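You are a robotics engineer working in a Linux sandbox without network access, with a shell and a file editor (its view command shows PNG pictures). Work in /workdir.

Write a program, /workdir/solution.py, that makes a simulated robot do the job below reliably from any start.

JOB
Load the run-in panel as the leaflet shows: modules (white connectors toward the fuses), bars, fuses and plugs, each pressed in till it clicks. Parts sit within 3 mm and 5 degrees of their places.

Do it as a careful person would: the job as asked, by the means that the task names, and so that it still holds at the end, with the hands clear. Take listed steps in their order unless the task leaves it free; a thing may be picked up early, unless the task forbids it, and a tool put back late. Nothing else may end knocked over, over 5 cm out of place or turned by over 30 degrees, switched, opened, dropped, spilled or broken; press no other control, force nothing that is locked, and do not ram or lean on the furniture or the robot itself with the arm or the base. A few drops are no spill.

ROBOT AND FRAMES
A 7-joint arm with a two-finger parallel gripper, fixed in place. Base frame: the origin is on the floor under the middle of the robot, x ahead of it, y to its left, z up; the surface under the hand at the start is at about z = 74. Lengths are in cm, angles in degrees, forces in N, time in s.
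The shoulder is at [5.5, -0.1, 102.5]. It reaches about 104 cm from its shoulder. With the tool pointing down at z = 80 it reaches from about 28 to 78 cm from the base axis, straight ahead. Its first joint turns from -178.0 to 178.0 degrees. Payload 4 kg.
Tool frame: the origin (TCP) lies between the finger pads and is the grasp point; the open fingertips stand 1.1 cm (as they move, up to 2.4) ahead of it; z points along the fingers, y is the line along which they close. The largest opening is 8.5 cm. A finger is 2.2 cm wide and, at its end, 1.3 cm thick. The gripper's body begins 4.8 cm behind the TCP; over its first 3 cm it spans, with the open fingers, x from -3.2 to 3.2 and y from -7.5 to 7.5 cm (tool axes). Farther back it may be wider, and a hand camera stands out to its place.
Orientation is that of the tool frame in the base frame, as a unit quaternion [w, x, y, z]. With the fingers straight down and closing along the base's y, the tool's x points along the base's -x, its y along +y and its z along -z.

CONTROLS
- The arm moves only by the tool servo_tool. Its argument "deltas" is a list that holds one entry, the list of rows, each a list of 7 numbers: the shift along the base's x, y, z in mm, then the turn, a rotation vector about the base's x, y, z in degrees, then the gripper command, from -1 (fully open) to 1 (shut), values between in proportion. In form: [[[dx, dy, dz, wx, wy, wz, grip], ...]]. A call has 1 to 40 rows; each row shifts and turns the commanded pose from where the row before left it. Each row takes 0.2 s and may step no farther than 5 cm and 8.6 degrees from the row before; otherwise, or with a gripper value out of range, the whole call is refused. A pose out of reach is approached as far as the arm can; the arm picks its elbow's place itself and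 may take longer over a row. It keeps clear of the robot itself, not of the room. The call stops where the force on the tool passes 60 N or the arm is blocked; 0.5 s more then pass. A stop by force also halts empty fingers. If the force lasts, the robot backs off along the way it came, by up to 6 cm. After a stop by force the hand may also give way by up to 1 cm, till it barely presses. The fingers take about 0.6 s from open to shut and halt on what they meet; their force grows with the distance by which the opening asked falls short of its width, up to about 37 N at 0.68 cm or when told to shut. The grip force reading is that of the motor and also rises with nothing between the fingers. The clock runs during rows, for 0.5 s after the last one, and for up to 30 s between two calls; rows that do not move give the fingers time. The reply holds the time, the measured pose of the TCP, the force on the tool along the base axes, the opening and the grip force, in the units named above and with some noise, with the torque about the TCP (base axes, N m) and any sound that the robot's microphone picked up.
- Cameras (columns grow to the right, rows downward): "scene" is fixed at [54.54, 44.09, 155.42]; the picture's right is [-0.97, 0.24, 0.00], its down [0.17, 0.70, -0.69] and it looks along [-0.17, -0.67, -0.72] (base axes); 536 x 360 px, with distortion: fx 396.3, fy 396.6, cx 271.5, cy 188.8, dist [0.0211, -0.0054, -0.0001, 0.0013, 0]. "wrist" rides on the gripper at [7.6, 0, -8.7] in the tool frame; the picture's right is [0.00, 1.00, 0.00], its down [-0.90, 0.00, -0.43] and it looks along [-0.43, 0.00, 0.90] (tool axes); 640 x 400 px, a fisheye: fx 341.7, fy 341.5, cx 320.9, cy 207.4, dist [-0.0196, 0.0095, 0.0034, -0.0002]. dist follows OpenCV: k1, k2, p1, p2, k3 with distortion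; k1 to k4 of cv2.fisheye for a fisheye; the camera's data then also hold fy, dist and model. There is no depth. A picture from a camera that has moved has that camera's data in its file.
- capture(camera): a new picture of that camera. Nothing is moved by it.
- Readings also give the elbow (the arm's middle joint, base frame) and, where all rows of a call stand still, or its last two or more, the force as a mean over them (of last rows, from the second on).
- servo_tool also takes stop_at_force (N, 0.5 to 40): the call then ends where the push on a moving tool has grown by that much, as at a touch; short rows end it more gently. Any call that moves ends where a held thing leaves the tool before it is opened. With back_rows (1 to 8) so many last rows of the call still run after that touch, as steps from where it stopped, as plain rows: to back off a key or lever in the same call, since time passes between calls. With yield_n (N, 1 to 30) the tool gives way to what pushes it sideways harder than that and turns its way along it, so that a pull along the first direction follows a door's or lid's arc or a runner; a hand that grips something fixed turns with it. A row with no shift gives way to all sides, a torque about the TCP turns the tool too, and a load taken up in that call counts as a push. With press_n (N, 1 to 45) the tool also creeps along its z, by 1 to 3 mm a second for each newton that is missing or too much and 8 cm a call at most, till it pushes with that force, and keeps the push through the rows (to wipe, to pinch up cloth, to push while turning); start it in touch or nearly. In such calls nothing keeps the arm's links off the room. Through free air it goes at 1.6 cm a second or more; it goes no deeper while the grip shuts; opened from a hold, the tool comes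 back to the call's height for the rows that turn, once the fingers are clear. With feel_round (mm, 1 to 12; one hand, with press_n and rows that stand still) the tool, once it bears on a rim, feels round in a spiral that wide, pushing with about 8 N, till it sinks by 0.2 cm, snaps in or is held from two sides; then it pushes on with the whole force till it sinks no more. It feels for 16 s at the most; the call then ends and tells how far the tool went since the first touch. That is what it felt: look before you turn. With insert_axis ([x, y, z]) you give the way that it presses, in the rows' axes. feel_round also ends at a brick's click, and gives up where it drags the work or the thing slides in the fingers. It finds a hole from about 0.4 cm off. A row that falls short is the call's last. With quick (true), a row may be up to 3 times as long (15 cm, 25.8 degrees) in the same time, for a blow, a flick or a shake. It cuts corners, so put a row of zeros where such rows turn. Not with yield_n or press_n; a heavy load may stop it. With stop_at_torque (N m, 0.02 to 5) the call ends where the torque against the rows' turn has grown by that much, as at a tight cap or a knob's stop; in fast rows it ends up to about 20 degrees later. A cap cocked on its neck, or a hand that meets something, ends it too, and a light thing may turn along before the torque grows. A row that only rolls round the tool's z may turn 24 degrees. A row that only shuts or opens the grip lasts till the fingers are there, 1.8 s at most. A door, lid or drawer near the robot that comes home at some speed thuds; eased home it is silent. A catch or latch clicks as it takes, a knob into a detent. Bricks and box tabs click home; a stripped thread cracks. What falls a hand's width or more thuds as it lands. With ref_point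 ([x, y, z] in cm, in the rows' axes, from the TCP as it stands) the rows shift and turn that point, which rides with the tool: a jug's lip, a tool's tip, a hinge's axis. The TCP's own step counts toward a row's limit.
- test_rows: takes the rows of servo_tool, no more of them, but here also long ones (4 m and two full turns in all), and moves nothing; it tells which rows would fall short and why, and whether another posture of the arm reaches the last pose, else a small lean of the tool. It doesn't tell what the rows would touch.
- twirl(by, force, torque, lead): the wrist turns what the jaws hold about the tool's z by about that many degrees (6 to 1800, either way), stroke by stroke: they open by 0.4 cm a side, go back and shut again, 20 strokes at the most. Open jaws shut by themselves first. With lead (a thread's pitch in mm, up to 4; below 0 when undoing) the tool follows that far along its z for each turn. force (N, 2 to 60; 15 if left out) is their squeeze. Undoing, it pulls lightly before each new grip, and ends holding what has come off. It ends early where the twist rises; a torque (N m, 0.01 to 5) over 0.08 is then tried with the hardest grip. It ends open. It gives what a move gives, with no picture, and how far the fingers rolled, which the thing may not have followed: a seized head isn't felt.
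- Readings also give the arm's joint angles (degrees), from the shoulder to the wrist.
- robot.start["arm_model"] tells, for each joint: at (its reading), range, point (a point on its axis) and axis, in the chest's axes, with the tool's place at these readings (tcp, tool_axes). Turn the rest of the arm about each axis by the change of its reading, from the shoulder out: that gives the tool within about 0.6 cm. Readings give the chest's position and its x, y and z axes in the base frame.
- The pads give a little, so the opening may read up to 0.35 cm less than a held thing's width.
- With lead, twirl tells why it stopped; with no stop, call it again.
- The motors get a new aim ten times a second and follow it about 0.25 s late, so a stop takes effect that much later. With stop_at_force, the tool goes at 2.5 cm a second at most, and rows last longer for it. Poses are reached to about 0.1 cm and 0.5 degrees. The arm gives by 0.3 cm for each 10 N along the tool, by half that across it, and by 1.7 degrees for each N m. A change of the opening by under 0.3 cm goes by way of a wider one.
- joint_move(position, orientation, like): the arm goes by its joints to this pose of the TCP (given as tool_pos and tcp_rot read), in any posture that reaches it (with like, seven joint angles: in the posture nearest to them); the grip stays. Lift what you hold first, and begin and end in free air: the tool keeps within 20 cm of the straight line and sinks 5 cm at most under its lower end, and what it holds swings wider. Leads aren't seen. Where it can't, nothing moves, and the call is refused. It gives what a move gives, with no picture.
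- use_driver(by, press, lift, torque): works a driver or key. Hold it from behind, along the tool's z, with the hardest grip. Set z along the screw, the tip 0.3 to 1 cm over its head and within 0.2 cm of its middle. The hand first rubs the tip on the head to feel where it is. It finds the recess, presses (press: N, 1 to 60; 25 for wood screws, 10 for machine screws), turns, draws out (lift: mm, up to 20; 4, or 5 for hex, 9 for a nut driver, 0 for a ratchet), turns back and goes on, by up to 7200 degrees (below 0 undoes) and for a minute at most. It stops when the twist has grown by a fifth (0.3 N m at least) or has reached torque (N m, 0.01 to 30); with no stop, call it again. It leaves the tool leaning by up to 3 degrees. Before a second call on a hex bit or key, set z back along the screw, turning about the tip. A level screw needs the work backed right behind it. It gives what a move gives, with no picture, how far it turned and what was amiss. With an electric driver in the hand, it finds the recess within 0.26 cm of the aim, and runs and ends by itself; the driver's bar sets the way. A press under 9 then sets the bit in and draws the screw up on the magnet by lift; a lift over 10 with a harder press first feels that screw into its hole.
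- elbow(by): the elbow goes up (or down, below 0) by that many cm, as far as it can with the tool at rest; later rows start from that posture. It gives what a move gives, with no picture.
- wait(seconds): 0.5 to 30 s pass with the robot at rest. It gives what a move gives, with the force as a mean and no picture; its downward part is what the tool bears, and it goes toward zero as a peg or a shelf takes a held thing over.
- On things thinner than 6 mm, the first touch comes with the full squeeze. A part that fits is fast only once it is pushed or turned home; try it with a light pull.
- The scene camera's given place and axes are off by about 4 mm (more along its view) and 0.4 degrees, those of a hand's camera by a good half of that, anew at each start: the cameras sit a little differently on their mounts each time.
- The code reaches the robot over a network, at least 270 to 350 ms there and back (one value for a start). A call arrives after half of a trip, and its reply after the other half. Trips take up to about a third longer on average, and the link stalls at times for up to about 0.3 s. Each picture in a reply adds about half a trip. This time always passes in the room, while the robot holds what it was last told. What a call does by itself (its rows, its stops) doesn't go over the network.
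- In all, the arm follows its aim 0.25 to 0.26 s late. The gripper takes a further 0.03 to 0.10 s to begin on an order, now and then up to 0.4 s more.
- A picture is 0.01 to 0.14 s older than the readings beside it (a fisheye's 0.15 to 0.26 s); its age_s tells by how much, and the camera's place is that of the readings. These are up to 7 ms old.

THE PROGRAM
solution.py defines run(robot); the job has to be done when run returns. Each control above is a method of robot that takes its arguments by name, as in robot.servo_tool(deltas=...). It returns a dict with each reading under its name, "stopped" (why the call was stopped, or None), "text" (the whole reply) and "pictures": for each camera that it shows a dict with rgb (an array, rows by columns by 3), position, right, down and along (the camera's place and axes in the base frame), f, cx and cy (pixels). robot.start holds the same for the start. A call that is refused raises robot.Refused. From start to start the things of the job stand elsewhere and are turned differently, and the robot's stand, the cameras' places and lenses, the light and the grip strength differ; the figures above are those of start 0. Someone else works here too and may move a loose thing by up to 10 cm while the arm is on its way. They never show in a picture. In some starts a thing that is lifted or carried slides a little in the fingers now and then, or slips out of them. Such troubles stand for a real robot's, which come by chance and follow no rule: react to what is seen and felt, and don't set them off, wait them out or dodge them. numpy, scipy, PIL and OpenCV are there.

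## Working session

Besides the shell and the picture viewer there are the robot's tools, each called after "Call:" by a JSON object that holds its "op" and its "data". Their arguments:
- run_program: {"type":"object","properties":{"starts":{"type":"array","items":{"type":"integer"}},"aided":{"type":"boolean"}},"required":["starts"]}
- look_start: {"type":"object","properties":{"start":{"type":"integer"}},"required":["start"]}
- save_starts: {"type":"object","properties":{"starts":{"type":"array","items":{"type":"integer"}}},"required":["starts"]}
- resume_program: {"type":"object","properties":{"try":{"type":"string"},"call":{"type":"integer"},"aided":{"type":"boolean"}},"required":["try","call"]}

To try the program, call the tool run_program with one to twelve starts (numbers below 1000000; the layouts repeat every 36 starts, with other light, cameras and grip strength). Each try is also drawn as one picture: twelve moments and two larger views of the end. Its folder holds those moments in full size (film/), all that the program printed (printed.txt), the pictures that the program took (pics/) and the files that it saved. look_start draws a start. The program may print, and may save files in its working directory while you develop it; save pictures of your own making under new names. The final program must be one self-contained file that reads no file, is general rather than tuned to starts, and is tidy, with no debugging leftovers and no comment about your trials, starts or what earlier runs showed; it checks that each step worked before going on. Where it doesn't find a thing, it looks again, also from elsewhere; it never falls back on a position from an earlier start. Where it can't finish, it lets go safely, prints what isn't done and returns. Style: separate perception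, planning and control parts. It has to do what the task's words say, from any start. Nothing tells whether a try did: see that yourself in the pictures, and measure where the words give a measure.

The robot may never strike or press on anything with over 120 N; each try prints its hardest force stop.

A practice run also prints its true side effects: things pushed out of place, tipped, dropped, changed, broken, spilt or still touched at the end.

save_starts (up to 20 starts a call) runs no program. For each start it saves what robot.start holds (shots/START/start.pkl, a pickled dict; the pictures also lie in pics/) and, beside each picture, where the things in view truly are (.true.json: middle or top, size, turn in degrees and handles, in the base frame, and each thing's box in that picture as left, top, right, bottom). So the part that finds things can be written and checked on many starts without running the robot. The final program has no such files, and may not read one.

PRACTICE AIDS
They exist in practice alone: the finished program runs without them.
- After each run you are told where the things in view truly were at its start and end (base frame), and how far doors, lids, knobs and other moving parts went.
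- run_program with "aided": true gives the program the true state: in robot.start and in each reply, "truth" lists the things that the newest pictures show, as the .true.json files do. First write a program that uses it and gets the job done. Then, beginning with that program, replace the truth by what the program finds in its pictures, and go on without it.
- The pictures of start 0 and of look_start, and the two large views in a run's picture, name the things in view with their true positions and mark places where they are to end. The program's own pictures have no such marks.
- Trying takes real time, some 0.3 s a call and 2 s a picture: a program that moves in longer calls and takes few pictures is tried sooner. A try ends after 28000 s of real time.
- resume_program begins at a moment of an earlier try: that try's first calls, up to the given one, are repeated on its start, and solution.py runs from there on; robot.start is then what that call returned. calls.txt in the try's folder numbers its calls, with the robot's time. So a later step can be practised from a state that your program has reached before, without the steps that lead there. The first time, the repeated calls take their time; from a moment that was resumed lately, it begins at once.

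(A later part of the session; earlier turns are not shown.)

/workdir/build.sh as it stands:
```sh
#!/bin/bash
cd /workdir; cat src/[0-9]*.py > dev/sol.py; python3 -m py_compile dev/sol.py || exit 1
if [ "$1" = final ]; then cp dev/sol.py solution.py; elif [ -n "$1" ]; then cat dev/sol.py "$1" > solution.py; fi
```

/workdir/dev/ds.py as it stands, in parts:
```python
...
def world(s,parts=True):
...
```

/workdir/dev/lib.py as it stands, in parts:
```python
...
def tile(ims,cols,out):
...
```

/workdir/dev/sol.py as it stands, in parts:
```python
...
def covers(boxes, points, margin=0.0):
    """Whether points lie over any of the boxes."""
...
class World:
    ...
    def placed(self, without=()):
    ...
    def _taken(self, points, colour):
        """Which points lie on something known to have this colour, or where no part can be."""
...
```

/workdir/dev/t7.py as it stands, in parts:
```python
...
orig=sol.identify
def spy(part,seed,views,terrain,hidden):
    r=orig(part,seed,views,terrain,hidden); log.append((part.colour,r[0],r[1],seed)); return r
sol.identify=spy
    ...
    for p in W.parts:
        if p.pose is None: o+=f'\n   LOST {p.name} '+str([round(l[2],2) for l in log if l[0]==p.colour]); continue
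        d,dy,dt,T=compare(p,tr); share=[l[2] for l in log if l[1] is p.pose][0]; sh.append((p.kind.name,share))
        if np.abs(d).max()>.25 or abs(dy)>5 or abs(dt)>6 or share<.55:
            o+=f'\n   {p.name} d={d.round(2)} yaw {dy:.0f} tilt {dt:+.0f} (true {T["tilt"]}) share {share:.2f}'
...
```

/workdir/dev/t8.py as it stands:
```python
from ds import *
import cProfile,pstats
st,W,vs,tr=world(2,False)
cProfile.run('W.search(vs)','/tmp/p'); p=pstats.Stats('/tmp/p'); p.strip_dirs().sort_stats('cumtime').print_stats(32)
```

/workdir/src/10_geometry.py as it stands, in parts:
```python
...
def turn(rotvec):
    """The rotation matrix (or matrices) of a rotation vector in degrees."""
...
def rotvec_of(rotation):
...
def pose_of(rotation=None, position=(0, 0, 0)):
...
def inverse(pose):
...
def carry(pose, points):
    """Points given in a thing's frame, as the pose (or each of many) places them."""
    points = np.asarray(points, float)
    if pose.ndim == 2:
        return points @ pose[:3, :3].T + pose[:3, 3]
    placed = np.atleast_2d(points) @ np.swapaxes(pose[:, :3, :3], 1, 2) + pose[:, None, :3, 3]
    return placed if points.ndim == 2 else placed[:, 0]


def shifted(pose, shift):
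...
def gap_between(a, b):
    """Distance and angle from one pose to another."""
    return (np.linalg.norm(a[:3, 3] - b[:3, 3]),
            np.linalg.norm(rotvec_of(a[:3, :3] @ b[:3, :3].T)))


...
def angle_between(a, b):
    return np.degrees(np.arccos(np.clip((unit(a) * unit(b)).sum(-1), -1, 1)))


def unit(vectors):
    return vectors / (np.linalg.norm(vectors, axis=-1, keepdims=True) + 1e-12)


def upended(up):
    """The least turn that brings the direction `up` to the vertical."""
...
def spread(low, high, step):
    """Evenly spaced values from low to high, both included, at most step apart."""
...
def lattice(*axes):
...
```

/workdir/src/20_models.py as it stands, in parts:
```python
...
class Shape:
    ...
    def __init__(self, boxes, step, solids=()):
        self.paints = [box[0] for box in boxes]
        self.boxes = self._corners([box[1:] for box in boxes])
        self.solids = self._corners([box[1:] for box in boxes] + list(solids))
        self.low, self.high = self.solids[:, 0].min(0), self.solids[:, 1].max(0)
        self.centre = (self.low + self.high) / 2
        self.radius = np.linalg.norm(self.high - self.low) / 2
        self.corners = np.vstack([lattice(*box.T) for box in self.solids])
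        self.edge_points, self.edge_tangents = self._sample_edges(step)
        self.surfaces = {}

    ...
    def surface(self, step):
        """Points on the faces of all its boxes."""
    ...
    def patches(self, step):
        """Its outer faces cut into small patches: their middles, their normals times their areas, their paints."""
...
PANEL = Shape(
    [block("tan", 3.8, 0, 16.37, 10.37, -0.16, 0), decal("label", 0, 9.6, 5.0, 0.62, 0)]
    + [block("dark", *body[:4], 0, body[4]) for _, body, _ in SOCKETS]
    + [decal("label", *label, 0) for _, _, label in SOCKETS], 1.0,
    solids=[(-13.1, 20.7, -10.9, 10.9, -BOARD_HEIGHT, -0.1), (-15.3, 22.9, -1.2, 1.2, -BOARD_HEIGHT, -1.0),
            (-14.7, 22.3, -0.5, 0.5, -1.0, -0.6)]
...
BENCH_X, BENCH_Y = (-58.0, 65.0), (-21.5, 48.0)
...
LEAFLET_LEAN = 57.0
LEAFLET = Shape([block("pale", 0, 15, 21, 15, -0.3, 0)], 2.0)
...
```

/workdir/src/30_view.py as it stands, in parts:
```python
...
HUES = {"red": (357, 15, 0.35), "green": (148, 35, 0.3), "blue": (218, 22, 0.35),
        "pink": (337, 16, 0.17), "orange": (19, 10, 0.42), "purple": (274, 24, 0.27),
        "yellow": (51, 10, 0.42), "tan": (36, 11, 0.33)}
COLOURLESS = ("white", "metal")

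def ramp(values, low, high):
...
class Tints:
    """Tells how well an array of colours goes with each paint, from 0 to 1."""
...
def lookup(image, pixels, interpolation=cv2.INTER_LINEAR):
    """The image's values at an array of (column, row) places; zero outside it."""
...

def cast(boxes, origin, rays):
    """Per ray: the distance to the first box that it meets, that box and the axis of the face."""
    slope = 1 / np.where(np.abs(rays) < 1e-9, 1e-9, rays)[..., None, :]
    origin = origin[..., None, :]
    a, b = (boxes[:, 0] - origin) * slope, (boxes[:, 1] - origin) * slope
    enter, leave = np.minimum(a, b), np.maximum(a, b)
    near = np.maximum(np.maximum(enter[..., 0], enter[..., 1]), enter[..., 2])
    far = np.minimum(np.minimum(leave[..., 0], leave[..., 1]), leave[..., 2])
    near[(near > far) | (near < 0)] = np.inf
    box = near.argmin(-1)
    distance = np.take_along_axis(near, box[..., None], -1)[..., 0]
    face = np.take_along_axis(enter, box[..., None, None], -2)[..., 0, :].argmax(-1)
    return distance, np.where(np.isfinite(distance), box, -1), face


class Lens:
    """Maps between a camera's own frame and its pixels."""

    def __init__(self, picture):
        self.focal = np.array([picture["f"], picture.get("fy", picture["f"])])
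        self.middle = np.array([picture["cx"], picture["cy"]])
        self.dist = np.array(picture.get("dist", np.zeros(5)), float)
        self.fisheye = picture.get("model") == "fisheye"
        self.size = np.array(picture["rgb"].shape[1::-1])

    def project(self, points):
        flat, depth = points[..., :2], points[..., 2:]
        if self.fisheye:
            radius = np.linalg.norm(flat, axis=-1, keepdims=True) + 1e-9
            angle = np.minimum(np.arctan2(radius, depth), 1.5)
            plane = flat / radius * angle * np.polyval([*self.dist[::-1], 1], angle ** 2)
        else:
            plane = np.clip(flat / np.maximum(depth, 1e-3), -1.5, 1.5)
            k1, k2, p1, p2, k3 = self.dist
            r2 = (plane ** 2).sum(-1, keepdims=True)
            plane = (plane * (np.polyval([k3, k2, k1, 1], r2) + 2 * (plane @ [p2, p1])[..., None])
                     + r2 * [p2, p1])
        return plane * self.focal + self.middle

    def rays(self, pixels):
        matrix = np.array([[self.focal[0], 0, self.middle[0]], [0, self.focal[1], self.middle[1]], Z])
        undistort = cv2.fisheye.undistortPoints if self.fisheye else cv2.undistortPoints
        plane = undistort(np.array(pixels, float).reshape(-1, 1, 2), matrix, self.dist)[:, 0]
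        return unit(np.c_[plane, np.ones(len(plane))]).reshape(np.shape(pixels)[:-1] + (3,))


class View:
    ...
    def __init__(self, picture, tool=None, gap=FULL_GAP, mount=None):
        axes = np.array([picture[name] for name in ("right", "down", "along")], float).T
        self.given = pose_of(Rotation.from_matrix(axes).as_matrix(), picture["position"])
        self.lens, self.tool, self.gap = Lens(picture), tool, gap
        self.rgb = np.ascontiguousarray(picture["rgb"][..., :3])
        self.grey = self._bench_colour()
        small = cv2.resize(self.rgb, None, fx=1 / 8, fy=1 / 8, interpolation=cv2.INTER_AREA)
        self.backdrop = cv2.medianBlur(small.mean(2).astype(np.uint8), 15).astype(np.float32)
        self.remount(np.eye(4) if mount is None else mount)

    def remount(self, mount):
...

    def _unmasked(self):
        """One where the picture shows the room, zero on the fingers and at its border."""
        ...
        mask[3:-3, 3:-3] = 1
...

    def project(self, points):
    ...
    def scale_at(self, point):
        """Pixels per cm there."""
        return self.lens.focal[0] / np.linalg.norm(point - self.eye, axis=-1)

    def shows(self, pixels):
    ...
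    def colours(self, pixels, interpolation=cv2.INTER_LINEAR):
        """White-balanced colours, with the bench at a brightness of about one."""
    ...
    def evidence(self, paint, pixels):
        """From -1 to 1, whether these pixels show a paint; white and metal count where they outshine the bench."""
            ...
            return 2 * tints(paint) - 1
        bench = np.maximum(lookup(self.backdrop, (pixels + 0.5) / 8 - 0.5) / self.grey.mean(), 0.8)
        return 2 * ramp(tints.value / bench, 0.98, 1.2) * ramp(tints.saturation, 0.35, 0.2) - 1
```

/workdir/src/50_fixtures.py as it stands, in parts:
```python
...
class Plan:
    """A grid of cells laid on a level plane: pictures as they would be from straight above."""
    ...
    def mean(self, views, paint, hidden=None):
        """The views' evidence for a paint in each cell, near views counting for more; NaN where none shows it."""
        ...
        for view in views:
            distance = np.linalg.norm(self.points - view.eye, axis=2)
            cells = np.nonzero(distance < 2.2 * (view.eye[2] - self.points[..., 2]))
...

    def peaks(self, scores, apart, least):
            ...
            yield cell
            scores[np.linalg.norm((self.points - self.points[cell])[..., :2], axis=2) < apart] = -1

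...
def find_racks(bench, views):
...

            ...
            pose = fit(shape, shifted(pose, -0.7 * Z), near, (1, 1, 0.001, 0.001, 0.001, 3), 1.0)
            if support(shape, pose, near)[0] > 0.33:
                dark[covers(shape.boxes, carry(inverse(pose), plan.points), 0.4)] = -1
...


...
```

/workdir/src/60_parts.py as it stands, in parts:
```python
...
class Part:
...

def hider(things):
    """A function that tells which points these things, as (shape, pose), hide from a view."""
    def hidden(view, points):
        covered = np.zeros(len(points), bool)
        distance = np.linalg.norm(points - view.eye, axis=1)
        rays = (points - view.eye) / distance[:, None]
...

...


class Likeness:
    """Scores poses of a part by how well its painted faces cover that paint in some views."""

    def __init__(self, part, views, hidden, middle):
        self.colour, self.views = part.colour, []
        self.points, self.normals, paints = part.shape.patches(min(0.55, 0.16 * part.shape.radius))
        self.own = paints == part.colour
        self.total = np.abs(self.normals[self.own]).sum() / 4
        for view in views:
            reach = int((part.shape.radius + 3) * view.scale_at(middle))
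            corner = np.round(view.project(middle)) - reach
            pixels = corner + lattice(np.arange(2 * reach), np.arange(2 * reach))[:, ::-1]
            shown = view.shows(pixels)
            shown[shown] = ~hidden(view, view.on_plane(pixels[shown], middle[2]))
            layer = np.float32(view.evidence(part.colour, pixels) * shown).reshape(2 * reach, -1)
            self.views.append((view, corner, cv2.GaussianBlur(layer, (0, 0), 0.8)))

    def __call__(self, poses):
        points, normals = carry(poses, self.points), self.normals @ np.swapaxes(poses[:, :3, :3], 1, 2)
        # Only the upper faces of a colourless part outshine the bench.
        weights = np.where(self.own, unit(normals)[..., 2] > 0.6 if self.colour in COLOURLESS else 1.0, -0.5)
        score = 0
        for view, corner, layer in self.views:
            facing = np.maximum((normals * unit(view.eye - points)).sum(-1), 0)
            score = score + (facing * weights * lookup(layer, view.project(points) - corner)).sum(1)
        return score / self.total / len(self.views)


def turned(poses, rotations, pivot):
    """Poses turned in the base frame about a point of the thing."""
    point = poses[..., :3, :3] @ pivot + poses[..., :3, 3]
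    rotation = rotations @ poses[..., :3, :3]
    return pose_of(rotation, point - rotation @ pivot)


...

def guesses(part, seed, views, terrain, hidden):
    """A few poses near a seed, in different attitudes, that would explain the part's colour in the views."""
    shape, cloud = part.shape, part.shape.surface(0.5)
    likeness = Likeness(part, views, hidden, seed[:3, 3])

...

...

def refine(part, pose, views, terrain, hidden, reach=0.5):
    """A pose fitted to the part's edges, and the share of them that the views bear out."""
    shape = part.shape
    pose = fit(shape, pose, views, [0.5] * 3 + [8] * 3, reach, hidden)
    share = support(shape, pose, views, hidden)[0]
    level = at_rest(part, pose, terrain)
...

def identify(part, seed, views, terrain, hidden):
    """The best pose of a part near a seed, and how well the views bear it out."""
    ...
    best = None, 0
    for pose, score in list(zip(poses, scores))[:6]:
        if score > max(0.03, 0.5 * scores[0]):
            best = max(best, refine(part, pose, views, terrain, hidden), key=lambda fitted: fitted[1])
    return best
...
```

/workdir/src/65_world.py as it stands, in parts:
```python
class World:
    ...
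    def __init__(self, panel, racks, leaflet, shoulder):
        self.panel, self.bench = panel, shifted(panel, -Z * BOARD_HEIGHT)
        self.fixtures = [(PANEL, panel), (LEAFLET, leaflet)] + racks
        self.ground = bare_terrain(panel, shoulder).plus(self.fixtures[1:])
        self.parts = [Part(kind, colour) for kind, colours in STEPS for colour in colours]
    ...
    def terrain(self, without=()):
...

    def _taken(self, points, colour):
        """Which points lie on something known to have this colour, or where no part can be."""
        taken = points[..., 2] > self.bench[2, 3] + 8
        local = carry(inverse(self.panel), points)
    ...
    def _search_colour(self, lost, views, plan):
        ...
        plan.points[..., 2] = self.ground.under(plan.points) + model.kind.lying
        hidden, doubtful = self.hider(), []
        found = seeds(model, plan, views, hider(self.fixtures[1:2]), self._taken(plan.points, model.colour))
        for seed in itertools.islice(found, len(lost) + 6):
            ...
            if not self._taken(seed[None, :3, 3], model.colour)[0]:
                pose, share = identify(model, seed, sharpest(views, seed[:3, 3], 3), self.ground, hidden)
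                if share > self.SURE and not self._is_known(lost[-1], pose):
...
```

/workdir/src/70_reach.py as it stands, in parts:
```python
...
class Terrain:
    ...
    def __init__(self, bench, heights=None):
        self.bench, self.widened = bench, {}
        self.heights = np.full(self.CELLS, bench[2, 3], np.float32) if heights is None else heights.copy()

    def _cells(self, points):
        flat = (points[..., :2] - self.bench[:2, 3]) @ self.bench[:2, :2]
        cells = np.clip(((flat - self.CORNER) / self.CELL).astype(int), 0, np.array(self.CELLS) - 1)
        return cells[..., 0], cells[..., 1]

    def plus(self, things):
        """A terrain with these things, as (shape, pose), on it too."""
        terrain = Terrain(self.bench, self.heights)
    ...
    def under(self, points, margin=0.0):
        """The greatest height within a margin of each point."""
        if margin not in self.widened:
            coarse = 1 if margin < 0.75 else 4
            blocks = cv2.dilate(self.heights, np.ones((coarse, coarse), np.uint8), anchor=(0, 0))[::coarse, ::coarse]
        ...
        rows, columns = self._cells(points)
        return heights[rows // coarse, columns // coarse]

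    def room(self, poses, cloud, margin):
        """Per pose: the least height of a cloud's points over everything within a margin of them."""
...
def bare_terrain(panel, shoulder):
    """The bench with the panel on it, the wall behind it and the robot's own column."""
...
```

```bash
cd /workdir; python3 - <<'E'
p='/workdir/src/10_geometry.py'; s=open(p).read()
s=s.replace('''def unit(vectors):
    return vectors / (np.linalg.norm(vectors, axis=-1, keepdims=True) + 1e-12)
''','''def dot(a, b):
    return np.einsum("...i,...i->...", a, b)


def length(vectors):
    return np.sqrt(dot(vectors, vectors))


def unit(vectors):
    return vectors / (length(vectors)[..., None] + 1e-12)
''').replace("(unit(a) * unit(b)).sum(-1)","dot(unit(a), unit(b))")
s=s.replace('''    return (np.linalg.norm(a[:3, 3] - b[:3, 3]),
            np.linalg.norm(rotvec_of(a[:3, :3] @ b[:3, :3].T)))''','''    return length(a[:3, 3] - b[:3, 3]), length(rotvec_of(a[:3, :3] @ b[:3, :3].T))''')
s=s.replace('''    placed = np.atleast_2d(points) @ np.swapaxes(pose[:, :3, :3], 1, 2) + pose[:, None, :3, 3]
    return placed if points.ndim == 2 else placed[:, 0]''','''    if points.ndim == 1:
        return pose[..., :3, :3] @ points + pose[..., :3, 3]
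    return np.swapaxes((pose[:, :3].reshape(-1, 4) @ np.c_[points, np.ones(len(points))].T).reshape(len(pose), 3, -1), 1, 2)''')
open(p,'w').write(s)

p='/workdir/src/30_view.py'; s=open(p).read()
a=s.index('def cast('); b=s.index('class Lens')
s=s[:a]+'''def cast(boxes, origin, rays):
    """Per ray: the distance to the first box that it meets, that box and the axis of the face."""
    slope = 1 / np.where(np.abs(rays) < 1e-9, 1e-9, rays).T[:, :, None]
    a, b = ((boxes[:, side] - origin).T[:, None] * slope for side in (0, 1))
    enter = np.minimum(a, b)
    near = enter.max(0)
    near[(near > np.maximum(a, b).min(0)) | (near < 0)] = np.inf
    first = np.arange(len(rays)), near.argmin(1)
    return near[first], np.where(np.isfinite(near[first]), first[1], -1), enter[:, first[0], first[1]].argmax(0)


'''+s[b:]
a=s.index('    def project(self, points):\n        flat'); b=s.index('    def rays(self, pixels):\n        matrix')
s=s[:a]+'''    def project(self, points):
        x, y, depth = points[..., 0], points[..., 1], points[..., 2]
        if self.fisheye:
            k1, k2, k3, k4 = self.dist
            radius = np.sqrt(x * x + y * y) + 1e-9
            angle = np.minimum(np.arctan2(radius, depth), 1.5)
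            square = angle * angle
            factor = angle / radius * (1 + square * (k1 + square * (k2 + square * (k3 + square * k4))))
            x, y = x * factor, y * factor
        else:
            k1, k2, p1, p2, k3 = self.dist
            x, y = (np.clip(side / np.maximum(depth, 1e-3), -1.5, 1.5) for side in (x, y))
            square = x * x + y * y
            factor = 1 + square * (k1 + square * (k2 + square * k3)) + 2 * (p2 * x + p1 * y)
            x, y = x * factor + p2 * square, y * factor + p1 * square
        return np.stack([x * self.focal[0] + self.middle[0], y * self.focal[1] + self.middle[1]], -1)

'''+s[b:]
s=s.replace("np.linalg.norm(point - self.eye, axis=-1)","length(point - self.eye)")
s=s.replace('''    def rays(self, pixels):
        return self.lens.rays''','''    def slopes(self, points):
        """The pixels of points, and how they change with each of a point's coordinates."""
        pixels = self.project(points[..., None, :] + np.vstack([np.zeros(3), 0.01 * np.eye(3)]))
        return pixels[..., 0, :], (pixels[..., 1:, :] - pixels[..., :1, :]) / 0.01

    def rays(self, pixels):
        return self.lens.rays''')
open(p,'w').write(s)
E
cat > src/40_fit.py <<'E'
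# =============================================================================
# Perception: fitting the edges of a shape to pictures
# =============================================================================

# Paints that stand out from whatever lies behind them.
DISTINCT = set(HUES) | {"dark"}


class Edges:
    """The edges that a shape shows to one view at a pose, and the paints on both their sides."""

    def __init__(self, shape, pose, view, hidden=None):
        self.view = view
        eye = carry(inverse(pose), view.eye)
        points, tangents = shape.edge_points, shape.edge_tangents
        rays = unit(points - eye)
        keep = (view.shows(view.project(carry(pose, points))) & (np.abs(dot(rays, tangents)) < 0.95)
                & (cast(shape.boxes, eye, rays)[0] > length(points - eye) - 0.02))
        if hidden is not None:
            keep[keep] = ~hidden(view, carry(pose, points[keep]))
        points, tangents, rays = points[keep], tangents[keep], rays[keep]
        across = unit(np.cross(tangents, rays)) * 0.6 / view.lens.focal[0]
        (_, box_a, face_a), (_, box_b, face_b) = (cast(shape.boxes, eye, rays + side * across) for side in (-1, 1))
        names = np.array(shape.paints + [""])
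        real = (names[box_a] != names[box_b]) | (face_a != face_b) & (box_a >= 0)
        self.points, self.tangents = points[real], tangents[real]
        self.sides = names[box_a][real], names[box_b][real]
        # An edge between two faces of one paint may be too faint to see.
        self.worth = np.where(self.sides[0] == self.sides[1], 0.35, 1.0)

    def measure(self, pose, reach):
        """Looks across each edge, `reach` pixels each way, for the step that suits it best.

        Sets `offsets` (pixels from each edge to its step), `merit` (how much the step is to be
        trusted) and `gains` (pixels that the edge moves that way per cm along each base axis).
        """
        view, self.places = self.view, carry(pose, self.points)
        pixels, slopes = view.slopes(self.places)
        along = unit(np.einsum("ni,nij->nj", self.tangents @ pose[:3, :3].T, slopes))
        normals = along[:, ::-1] * [1, -1]
        self.gains = dot(slopes, normals[:, None])
        offsets = np.arange(-np.ceil(reach) - 2, np.ceil(reach) + 2.01, 0.5)
        line = pixels[:, None] + offsets[:, None] * normals[:, None]
        profile = sum(view.colours(line + side * along[:, None], cv2.INTER_CUBIC) for side in (-1, 0, 1)) / 3
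        slope = length(profile[:, 4:] - profile[:, :-4]) / 2
        before, step, after = slope[:, :-2], slope[:, 1:-1], slope[:, 2:]
        place = offsets[3:-3] + 0.25 * np.clip((before - after) / (before - 2 * step + after - 1e-9), -1, 1)
        peaks = np.nonzero((step >= before) & (step > after))
        merit = np.zeros(step.shape)
        merit[peaks] = (step[peaks] / (step[peaks] + 0.04) * np.exp(-2 * (place[peaks] / reach) ** 2)
                        * self._suits(profile[:, :-6][peaks], peaks[0], 0) * self._suits(profile[:, 6:][peaks], peaks[0], 1)
                        * view.shows(line[:, 3:-3][peaks]))
        best = np.arange(len(pixels)), merit.argmax(1)
        self.offsets, self.merit = place[best], merit[best]
        return self

    def _suits(self, colours, rows, side):
        """How well the colours on one side of these edges go with what should be there."""
        own, other, tints = self.sides[side], self.sides[1 - side], Tints(colours)
        suits = np.ones(len(rows))
        for name in set(own) - {""}:
            suits = np.where((own == name)[rows], 0.1 + 0.9 * tints(name), suits)
        for name in set(other) & DISTINCT:
            suits = np.where(((other == name) & (own == ""))[rows], 1 - 0.8 * tints(name), suits)
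        return suits

    def response(self, frame):
        """Pixels that each edge moves per cm along, and per degree about, the axes of a frame."""
        levers = np.cross(self.places - frame[:3, 3], self.gains)
        return np.hstack([self.gains @ frame[:3, :3], np.radians(levers @ frame[:3, :3])])


def nudged(pose, step):
    """The pose after a small shift and turn (six numbers) in its own frame."""
    return pose @ pose_of(turn(step[3:]), step[:3])


def solve(edges, responses, reaches, step, spreads):
    """Robust least squares: carries a step on to put the edges where they were found, within about `spreads`."""
    scales = np.concatenate([np.full(len(e.points), reach / 2) for e, reach in zip(edges, reaches)])
    slopes, offsets = np.vstack(responses) / scales[:, None], np.concatenate([e.offsets for e in edges]) / scales
    merit, change = np.concatenate([e.merit * e.worth for e in edges]), np.zeros(len(step))
    for _ in range(6):
        weight = merit / (1 + 4 * (offsets - slopes @ change) ** 2)
        normal = slopes.T @ (slopes * weight[:, None]) + np.diag(np.power(spreads, -2.0))
        change = np.linalg.solve(normal, slopes.T @ (weight * offsets) - step / np.square(spreads))
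    return step + change


def support(shape, pose, views, hidden=None):
    """The share of the shape's edges that the views bear out at this pose."""
    edges = [Edges(shape, pose, view, hidden).measure(pose, 2.0) for view in views]
    return sum(e.merit @ e.worth for e in edges) / (sum(e.worth.sum() for e in edges) + 5)


def fit(shape, pose, views, spreads, reach=0.6, hidden=None, axes=None):
    """The pose near the given one at which the shape's edges lie on those in the views.

    `spreads` tells how far it may be off along and about each of the `axes` (its own, if none are
    given), `reach` how many cm an edge may be off at first.
    """
    frame = pose_of(pose[:3, :3] if axes is None else axes, carry(pose, shape.centre))
    relative, step = inverse(frame) @ pose, np.zeros(6)
    for shares in ((1, 0.7, 0.45), (0.25, 0.12, 0)) if reach > 0.25 else ((1, 0.5, 0),):
        edges = [Edges(shape, pose, view, hidden) for view in views]
        for share in shares:
            reaches = [max(2.0, share * reach * view.scale_at(frame[:3, 3])) for view in views]
            responses = [e.measure(pose, r).response(nudged(frame, step)) for e, r in zip(edges, reaches)]
            step = solve(edges, responses, reaches, step, spreads)
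            pose = nudged(frame, step) @ relative
    return pose


def calibrate(panel, views):
    """The level panel's pose and the hand camera's mount, from views of the panel from different sides."""
    spreads = (2, 2, 1, 0.003, 0.003, 3, 0.4, 0.4, 0.4, 0.5, 0.5, 0.5)
    step = np.zeros(12)
    for reach in (12, 9, 6, 4, 3, 2, 2):
        pose = nudged(panel, step[:6])
        for view in views:
            view.remount(nudged(np.eye(4), step[6:]))
        edges = [Edges(PANEL, pose, view).measure(pose, reach) for view in views]
        responses = [np.hstack([e.response(pose), -e.response(e.view.pose)]) for e in edges]
        step = solve(edges, responses, [reach] * len(views), step, spreads)
    for view in views:
        view.remount(nudged(np.eye(4), step[6:]))
    return nudged(panel, step[:6]), nudged(np.eye(4), step[6:])


E
sed -i 's/support(shape, pose, near)\[0\]/support(shape, pose, near)/; s/np.linalg.norm(self.points - view.eye, axis=2)/length(self.points - view.eye)/; s/np.linalg.norm((self.points - self.points\[cell\])\[..., :2\], axis=2)/length((self.points - self.points[cell])[..., :2])/' src/50_fixtures.py
python3 - <<'E'
p='/workdir/src/60_parts.py'; s=open(p).read()
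s=s.replace("views, hidden)[0]","views, hidden)").replace("np.linalg.norm(points - view.eye, axis=1)","length(points - view.eye)")
a=s.index('class Likeness'); b=s.index('def turned(')
s=s[:a]+'''class Likeness:
    """Scores poses of a part near a point by how well its painted faces cover that paint in some views."""

    def __init__(self, part, views, hidden, middle):
        points, normals, paints = part.shape.patches(min(0.7, 0.2 * part.shape.radius))
        self.points = np.float32(np.c_[points, np.ones(len(points))].T)
        self.normals, self.colourless = np.float32(unit(normals).T), part.colour in COLOURLESS
        own = paints == part.colour
        self.weights = np.float32(length(normals) * np.where(own, 1, -0.5) / length(normals[own]).sum() * 4)
        self.middle, self.layers, reach, cell = middle, [], part.shape.radius + 3, 0.1
        steps = np.arange(-reach, reach, cell)
        for view in views:
            axes = upended(unit(view.eye - middle))
            places = middle + lattice(steps, steps, [0])[:, [1, 0, 2]] @ axes
            pixels = view.project(places)
            layer = np.float32(view.evidence(part.colour, pixels) * view.shows(pixels)).reshape(len(steps), -1)
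            # A pinhole camera that takes a point's offset from the middle to a place in the layer.
            distance = length(view.eye - middle)
            camera = np.array([[distance, 0, -reach], [0, distance, -reach], [0, 0, -cell]]) @ axes
            self.layers.append((layer, np.c_[camera, distance * np.array([reach, reach, cell])], axes[2]))

    def __call__(self, poses):
        poses, score = np.float32(shifted(poses, -self.middle)), 0
        # Only the upper faces of a colourless part outshine the bench.
        weights = self.weights * (poses[:, 2, :3] @ self.normals > 0.6) if self.colourless else self.weights
        for layer, camera, toward in self.layers:
            column, row, depth = np.swapaxes(np.float32(camera) @ poses, 0, 1) @ self.points
            facing = np.maximum(np.float32(toward) @ poses[:, :3, :3] @ self.normals, 0)
            score = score + dot(facing * weights, cv2.remap(layer, column / depth, row / depth, cv2.INTER_LINEAR))
        return score / len(self.layers)


'''+s[b:]
s=s.replace("def __init__(self, part, views, hidden, middle):","def __init__(self, part, views, middle):").replace("Likeness(part, views, hidden, seed[:3, 3])","Likeness(part, views, seed[:3, 3])")
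s=s.replace("def guesses(part, seed, views, terrain, hidden):","def guesses(part, seed, views, terrain):").replace("guesses(part, seed, views, terrain, hidden)","guesses(part, seed, views, terrain)")
s=s.replace("shape, cloud = part.shape, part.shape.surface(0.5)","shape, cloud = part.shape, part.shape.outline")
open(p,'w').write(s)
p='/workdir/src/20_models.py'; s=open(p).read()
s=s.replace("        self.corners = np.vstack([lattice(*box.T) for box in self.solids])\n","""        self.outline = np.unique(np.vstack([lattice(*(spread(*span, 2.0) for span in box.T)) for box in self.solids
                                            if np.ptp(box, axis=0).min() > 0.09]), axis=0)
""")
open(p,'w').write(s)
p='/workdir/src/70_reach.py'; s=open(p).read()
a=s.index('    def _cells('); b=s.index('    def plus(')
s=s[:a]+'''    def _cells(self, points):
        axes = self.bench[:2, :2].T / self.CELL
        origin = axes @ self.bench[:2, 3] + self.CORNER / self.CELL
        return tuple(np.clip(a * points[..., 0] + b * points[..., 1] - start, 0, count - 1).astype(np.int32)
                     for (a, b), start, count in zip(axes, origin, self.CELLS))

'''+s[b:]
s=s.replace('''        return heights[rows // coarse, columns // coarse]''','''        return heights.take(rows // coarse * heights.shape[1] + columns // coarse)''')
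open(p,'w').write(s)
E
./build.sh; OMP_NUM_THREADS=1 python3 dev/t8.py | grep -v '^$' | cut -c1-120 | tail -32 | head -20; cat > dev/t9.py <<'E'
from ds import *
ims=[]
for s in (0,1,2,3,4,5):
    st,W,vs,tr=world(s); pl=Plan(W.bench,BENCH_X,(BENCH_Y[0],40),.25); pl.points[...,2]=W.ground.under(pl.points)+2.6
    v=np.where(W._taken(pl.points,'white'),-1,pl.mean(vs,'white',hider(W.fixtures[1:2])))
    ims.append(np.repeat(np.uint8((np.nan_to_num(v)+1)*127).T[::-1,:,None],3,2))
tile(ims,3,'v/a.png')
E
python3 dev/t9.py
```

```text
        1    0.000    0.000   27.326   27.326 {built-in method builtins.exec}
        1    0.000    0.000   27.326   27.326 <string>:1(<module>)
        1    0.000    0.000   27.326   27.326 sol.py:941(search)
        9    0.005    0.001   27.262    3.029 sol.py:952(_search_colour)
       31    0.003    0.000   19.303    0.623 sol.py:879(identify)
      101    0.008    0.000   15.075    0.149 sol.py:865(refine)
      141    0.068    0.000   11.908    0.084 sol.py:582(fit)
     2389    1.277    0.001    8.869    0.004 sol.py:517(measure)
        9    0.003    0.000    4.962    0.551 sol.py:889(seeds)
        9    1.650    0.183    4.940    0.549 sol.py:628(mean)
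     1057    0.271    0.000    4.250    0.004 sol.py:498(__init__)
       31    0.028    0.001    4.225    0.136 sol.py:827(guesses)
     1165    1.035    0.001    3.393    0.003 sol.py:762(hidden)
     4778    1.429    0.000    3.321    0.001 sol.py:543(_suits)
      183    0.054    0.000    3.209    0.018 sol.py:816(climb)
    13445    3.169    0.000    3.169    0.000 {remap}
     4630    0.824    0.000    3.022    0.001 sol.py:367(cast)
      141    0.010    0.000    3.014    0.021 sol.py:576(support)
      735    0.028    0.000    2.920    0.004 sol.py:832(score)
     2671    0.084    0.000    2.674    0.001 {built-in method builtins.sum}
```

View /workdir/v/a.png

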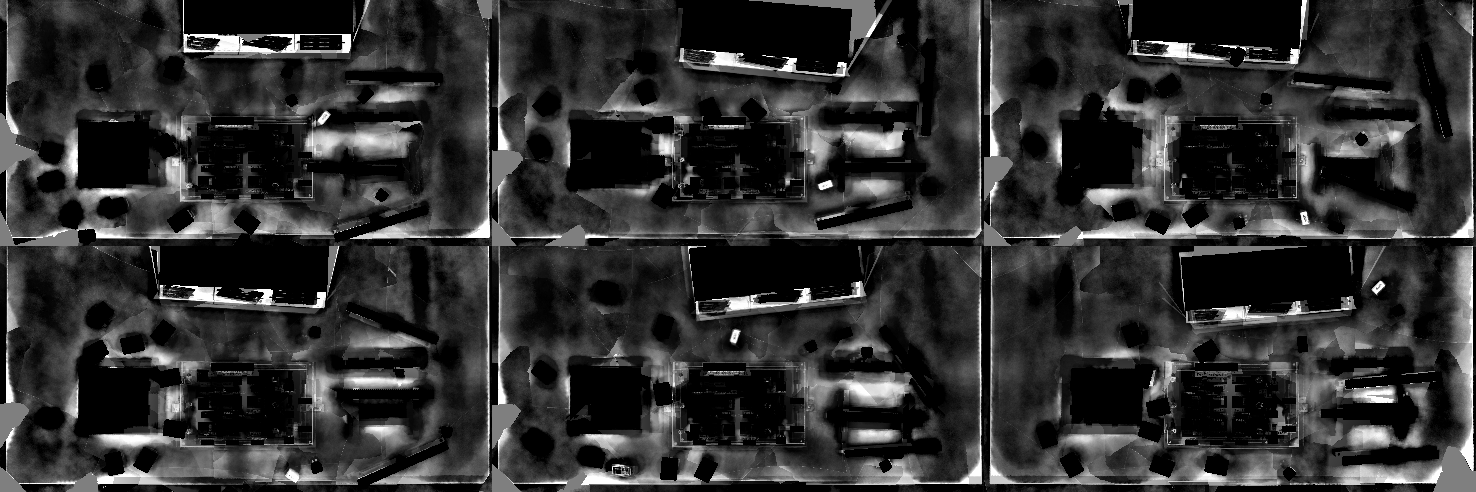

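```bash
cd /workdir; python3 - <<'E'
p='/workdir/src/30_view.py'; s=open(p).read()
a=s.index('        small = cv2.resize('); b=s.index('        self.remount(np.eye(4) if')
s=s[:a]+"        self.backdrop = self._bench_light()\n"+s[b:]
s=s.replace('''    def _unmasked(self):''','''    def _bench_light(self):
        """How bright the bare bench is across the picture, at an eighth of its size."""
        tints = Tints(cv2.resize(self.rgb, None, fx=1 / 8, fy=1 / 8, interpolation=cv2.INTER_AREA) / self.grey)
        light = 1.0
        for slack in (0.3, 0.18, 0.12):
            bare = np.float32((tints.saturation < 0.12) & (np.abs(tints.value / light - 1) < slack)) + 1e-3
            light = cv2.GaussianBlur(bare * np.maximum(tints.value, 0.75), (0, 0), 4) / cv2.GaussianBlur(bare, (0, 0), 4)
        return light

    def _unmasked(self):''')
a=s.index('        bench = np.maximum(lookup(self.backdrop')
s=s[:a]+'''        shine = tints.value / np.maximum(lookup(self.backdrop, (pixels + 0.5) / 8 - 0.5), 0.75)
        return 2 * ramp(shine, *COLOURLESS[paint]) * ramp(tints.saturation, 0.35, 0.2) - 1


'''
s=s.replace('COLOURLESS = ("white", "metal")','# Per paint without a hue: how much brighter than the bench it is, at the least and for certain.\nCOLOURLESS = {"white": (1.05, 1.3), "metal": (0.98, 1.2)}')
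open(p,'w').write(s)

p='/workdir/src/60_parts.py'; s=open(p).read()
a=s.index('def hider('); b=s.index('class Likeness')
s=s[:a]+'''def behind(shape, pose):
    """A function that tells which points a thing hides from a view."""
    def hidden(view, points):
        rays = unit(points - view.eye) @ pose[:3, :3]
        return cast(shape.boxes, carry(inverse(pose), view.eye), rays)[0] < length(points - view.eye)

    return hidden


'''+s[b:]
s=s.replace("def refine(part, pose, views, terrain, hidden, reach=0.5):","def refine(part, pose, views, terrain, reach=0.5):").replace("    shape = part.shape\n    pose = fit(","    shape, hidden = part.shape, terrain.hides\n    pose = fit(")
s=s.replace("def identify(part, seed, views, terrain, hidden):","def identify(part, seed, views, terrain):").replace("refine(part, pose, views, terrain, hidden)","refine(part, pose, views, terrain)")
s=s.replace('''    for pose, score in list(zip(poses, scores))[:6]:
        if score > max(0.03, 0.5 * scores[0]):
''','''    for pose, score in list(zip(poses, scores))[:5]:
        if score > max(0.06, 0.6 * scores[0]):
''')
open(p,'w').write(s)
p='/workdir/src/40_fit.py'; s=open(p).read()
s=s.replace('''        profile = sum(view.colours(line + side * along[:, None], cv2.INTER_CUBIC) for side in (-1, 0, 1)) / 3
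''','''        interpolation = cv2.INTER_CUBIC if reach <= 2 else cv2.INTER_LINEAR
        profile = sum(view.colours(line + side * along[:, None], interpolation) for side in (-0.7, 0.7)) / 2
''')
open(p,'w').write(s)
p='/workdir/src/70_reach.py'; s=open(p).read()
s=s.replace('''    def room(self''','''    def hides(self, view, points):
        """Whether something stands between each point and a view's camera."""
        way = points[:, None] + unit(view.eye - points)[:, None] * np.geomspace(0.4, 12, 14)[:, None]
        return (way[..., 2] < self.under(way) - 0.1).any(1)

    def room(self''')
s=s.replace('''        if margin not in self.widened:
''','''        if margin not in self.widened:
''').replace("        self.bench, self.widened = bench, {}\n","        self.bench = bench\n").replace('''if heights is None else heights.copy()
''','''if heights is None else heights.copy()
        self.widened = {0: (self.heights, 1)}
''')
open(p,'w').write(s)
p='/workdir/src/65_world.py'; s=open(p).read()
a=s.index('    def hider('); b=s.index('    def _taken')
s=s[:a]+s[b:]
s=s.replace("taken = points[..., 2] > self.bench[2, 3] + 8","taken = covers(LEAFLET.boxes, carry(inverse(self.leaflet), points * [1, 1, 0] + Z * self.ground.under(points)[..., None]), 0.3)")
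s=s.replace("        self.fixtures = [(PANEL, panel), (LEAFLET, leaflet)] + racks\n        self.ground = bare_terrain(panel, shoulder).plus(self.fixtures[1:])","        self.leaflet, self.racks = leaflet, racks\n        self.ground = bare_terrain(panel, shoulder).plus([(LEAFLET, leaflet)] + racks)")
s=s.replace("hidden, doubtful = self.hider(), []","terrain, doubtful = self.terrain(), []").replace("hider(self.fixtures[1:2])","behind(LEAFLET, self.leaflet)").replace("3), self.ground, hidden)","3), terrain)")
s=s.replace('''        taken = covers(LEAFLET.boxes, carry(inverse(self.leaflet), points * [1, 1, 0] + Z * self.ground.under(points)[..., None]), 0.3)
''','''        foot = carry(inverse(self.leaflet @ pose_of(turn(-X * LEAFLET_LEAN))), points)
        taken = (np.abs(foot[..., 0]) < LEAFLET.high[0] + 0.3) & (foot[..., 1] > -0.5)
''')
open(p,'w').write(s)
E
./build.sh; sed -i 's/def spy(part,seed,views,terrain,hidden)/def spy(part,seed,views,terrain)/; s/orig(part,seed,views,terrain,hidden)/orig(part,seed,views,terrain)/; s/round(l\[2\],2) for/round(float(l[2]),2) for/; s/ or share<.55/ or share<.42/' dev/t7.py
export OMP_NUM_THREADS=1; (python3 dev/t7.py v/a.png 0 1 2 6 7 8 9 > /tmp/a.txt 2>&1 &  python3 dev/t7.py v/b.png 3 4 5 10 11 12 13 14 > /tmp/b.txt 2>&1; wait); cat /tmp/a.txt /tmp/b.txt
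```

```text
0 31s 
   white plug d=[ 3.53 11.34 -0.  ] yaw 3 tilt +0 (true 0) share 0.77
   rejected green:0.32 red:0.30 red:0.41 red:0.30 red:0.17 red:0.28 red:0.00
1 31s 
   green module d=[-0.02  0.16  0.  ] yaw -2 tilt +0 (true 8) share 0.38
   green module d=[-0.01  0.06  0.21] yaw -0 tilt -1 (true 8) share 0.38
   bar d=[-0.02 -0.09 -0.31] yaw 0 tilt +8 (true 0) share 0.66
   orange fuse d=[-0.02  0.05 -0.05] yaw 5 tilt -0 (true 90) share 0.58
   purple fuse d=[-0.01  0.09 -0.05] yaw 21 tilt +0 (true 90) share 0.64
   white plug d=[ 1.27 25.84 -0.16] yaw 22 tilt +10 (true 0) share 0.55
   rejected green:0.00 green:0.00 green:0.00 green:0.00 blue:0.24 blue:0.33 blue:0.18 blue:0.18 blue:0.23 red:0.25 red:0.20 red:0.14 red:0.23 red:0.00 red:0.27 pink:0.00 pink:0.00 pink:0.00 pink:0.00 pink:0.00 pink:0.00 white:0.00 white:0.16 white:0.18 white:0.00 white:0.25 white:0.00
2 24s 
   white plug d=[ 7.39  3.99 -0.02] yaw -54 tilt +0 (true 0) share 0.70
   rejected green:0.44 green:0.00 green:0.31 red:0.38 red:0.41 red:0.00 red:0.20 red:0.20
6 25s 
   green module d=[-0.96 -0.25  0.58] yaw -92 tilt +9 (true 24) share 0.39
   white plug d=[-16.05  13.13  -0.01] yaw 81 tilt +0 (true 0) share 0.68
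   rejected green:0.00 green:0.26 green:0.00 green:0.00 red:0.21 red:0.25 red:0.21 red:0.22
7 25s 
   green module d=[ 0.01 -0.1   0.29] yaw -1 tilt -3 (true 8) share 0.59
   orange fuse d=[ 0.06 -0.11 -0.02] yaw -38 tilt +0 (true 110) share 0.71
   white plug d=[ 0.02 -0.02 -0.02] yaw -12 tilt +0 (true 90) share 0.47
   rejected white:0.00 white:0.00 white:0.00 white:0.00 white:0.18 white:0.00
8 29s 
   LOST green module [0.57, 0.55, 0.26, 0.0, 0.0]
   purple fuse d=[ 0.02 -0.02  0.02] yaw -47 tilt +0 (true 90) share 0.68
   white plug d=[3.72 8.89 0.06] yaw 32 tilt +0 (true 0) share 0.69
   rejected green:0.26 blue:0.29 blue:0.25 blue:0.22 blue:0.19 red:0.24 red:0.45 red:0.22 red:0.17 purple:0.43
9 27s 
   LOST green module [0.53, 0.48, 0.0, 0.0, 0.0, 0.0]
   blue module d=[-0.04 -0.11  0.11] yaw 3 tilt +3 (true 17) share 0.37
   bar d=[ 0.13  0.1  -0.23] yaw -1 tilt +12 (true 0) share 0.69
   rejected blue:0.25 blue:0.27 blue:0.13 blue:0.18 blue:0.19 red:0.24 red:0.27 red:0.29 red:0.17 red:0.32
module [0.37 0.48 0.57 0.74]
bar [0.62 0.68 0.72 0.81]
fuse [0.54 0.64 0.69 0.79]
plug [0.47 0.59 0.7  0.77]
3 30s 
   blue module d=[-0.09 -0.07 -0.07] yaw 0 tilt +142 (true 18) share 0.42
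   white plug d=[ 6.5  48.94  0.01] yaw -52 tilt +0 (true 0) share 0.72
   rejected green:0.00 green:0.00 green:0.25 green:0.22 green:0.00 green:0.23 blue:0.27 blue:0.23 blue:0.00 blue:0.33 blue:0.22 blue:0.24
4 26s 
   bar d=[-0.33 -0.12 -0.02] yaw 0 tilt -12 (true 90) share 0.64
   white plug d=[18.81 19.83 -0.03] yaw 54 tilt +0 (true 0) share 0.64
   rejected green:0.00 green:0.00 green:0.20 blue:0.53 blue:0.28 blue:0.20 blue:0.00 blue:0.23 blue:0.12 red:0.50 red:0.22 red:0.00 red:0.20 white:0.19
5 23s 
   bar d=[ 0.08  0.05 -0.13] yaw 0 tilt +10 (true 0) share 0.66
   white plug d=[ 14.25 -18.84   0.09] yaw -51 tilt +0 (true 0) share 0.70
   rejected green:0.24 green:0.00 green:0.00 green:0.00 white:0.33
10 21s 
   green module d=[0.14 0.11 0.02] yaw -1 tilt +0 (true 8) share 0.41
   pink fuse d=[ 0.    0.11 -0.05] yaw -90 tilt -0 (true 90) share 0.63
   rejected green:0.00 green:0.20 green:0.00
11 27s 
   green module d=[0.07 0.06 0.07] yaw -0 tilt +6 (true 20) share 0.41
   white plug d=[ 2.82 -3.95 -0.01] yaw -51 tilt +0 (true 0) share 0.70
   rejected green:0.00 green:0.00 green:0.00 blue:0.26 blue:0.29 blue:0.18 blue:0.17 blue:0.00 red:0.18 red:0.18 red:0.31 red:0.00 red:0.00 red:0.21
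12 26s 
   green module d=[-0.    0.03  0.  ] yaw 1 tilt +0 (true 8) share 0.41
   blue module d=[-0.02  0.04 -0.1 ] yaw 0 tilt +166 (true 8) share 0.41
   purple fuse d=[ 0.04 -0.11  0.08] yaw -1 tilt +29 (true 90) share 0.57
   white plug d=[19.65 15.47 -0.01] yaw -59 tilt +0 (true 0) share 0.80
   rejected green:0.00 green:0.22 green:0.00 green:0.00 blue:0.34 blue:0.34 blue:0.20 blue:0.23 blue:0.16
13 25s 
   white plug d=[-26.24 -17.82   0.01] yaw -4 tilt +0 (true 0) share 0.75
   rejected green:0.31 green:0.00 green:0.27
14 26s 
   red module d=[-0.28 -0.92  0.51] yaw 89 tilt +4 (true 21) share 0.39
   white plug d=[-5.77  4.74  0.12] yaw -55 tilt -17 (true 90) share 0.51
   rejected green:0.00 green:0.16 red:0.53 red:0.23 red:0.21 red:0.00 red:0.17 yellow:0.29 yellow:0.00 yellow:0.11 yellow:0.00 yellow:0.48 yellow:0.48 white:0.32 white:0.30 white:0.00 white:0.18 white:0.39 white:0.00
module [0.39 0.44 0.57 0.68]
bar [0.62 0.63 0.71 0.78]
fuse [0.57 0.62 0.7  0.8 ]
plug [0.48 0.57 0.7  0.8 ]
```

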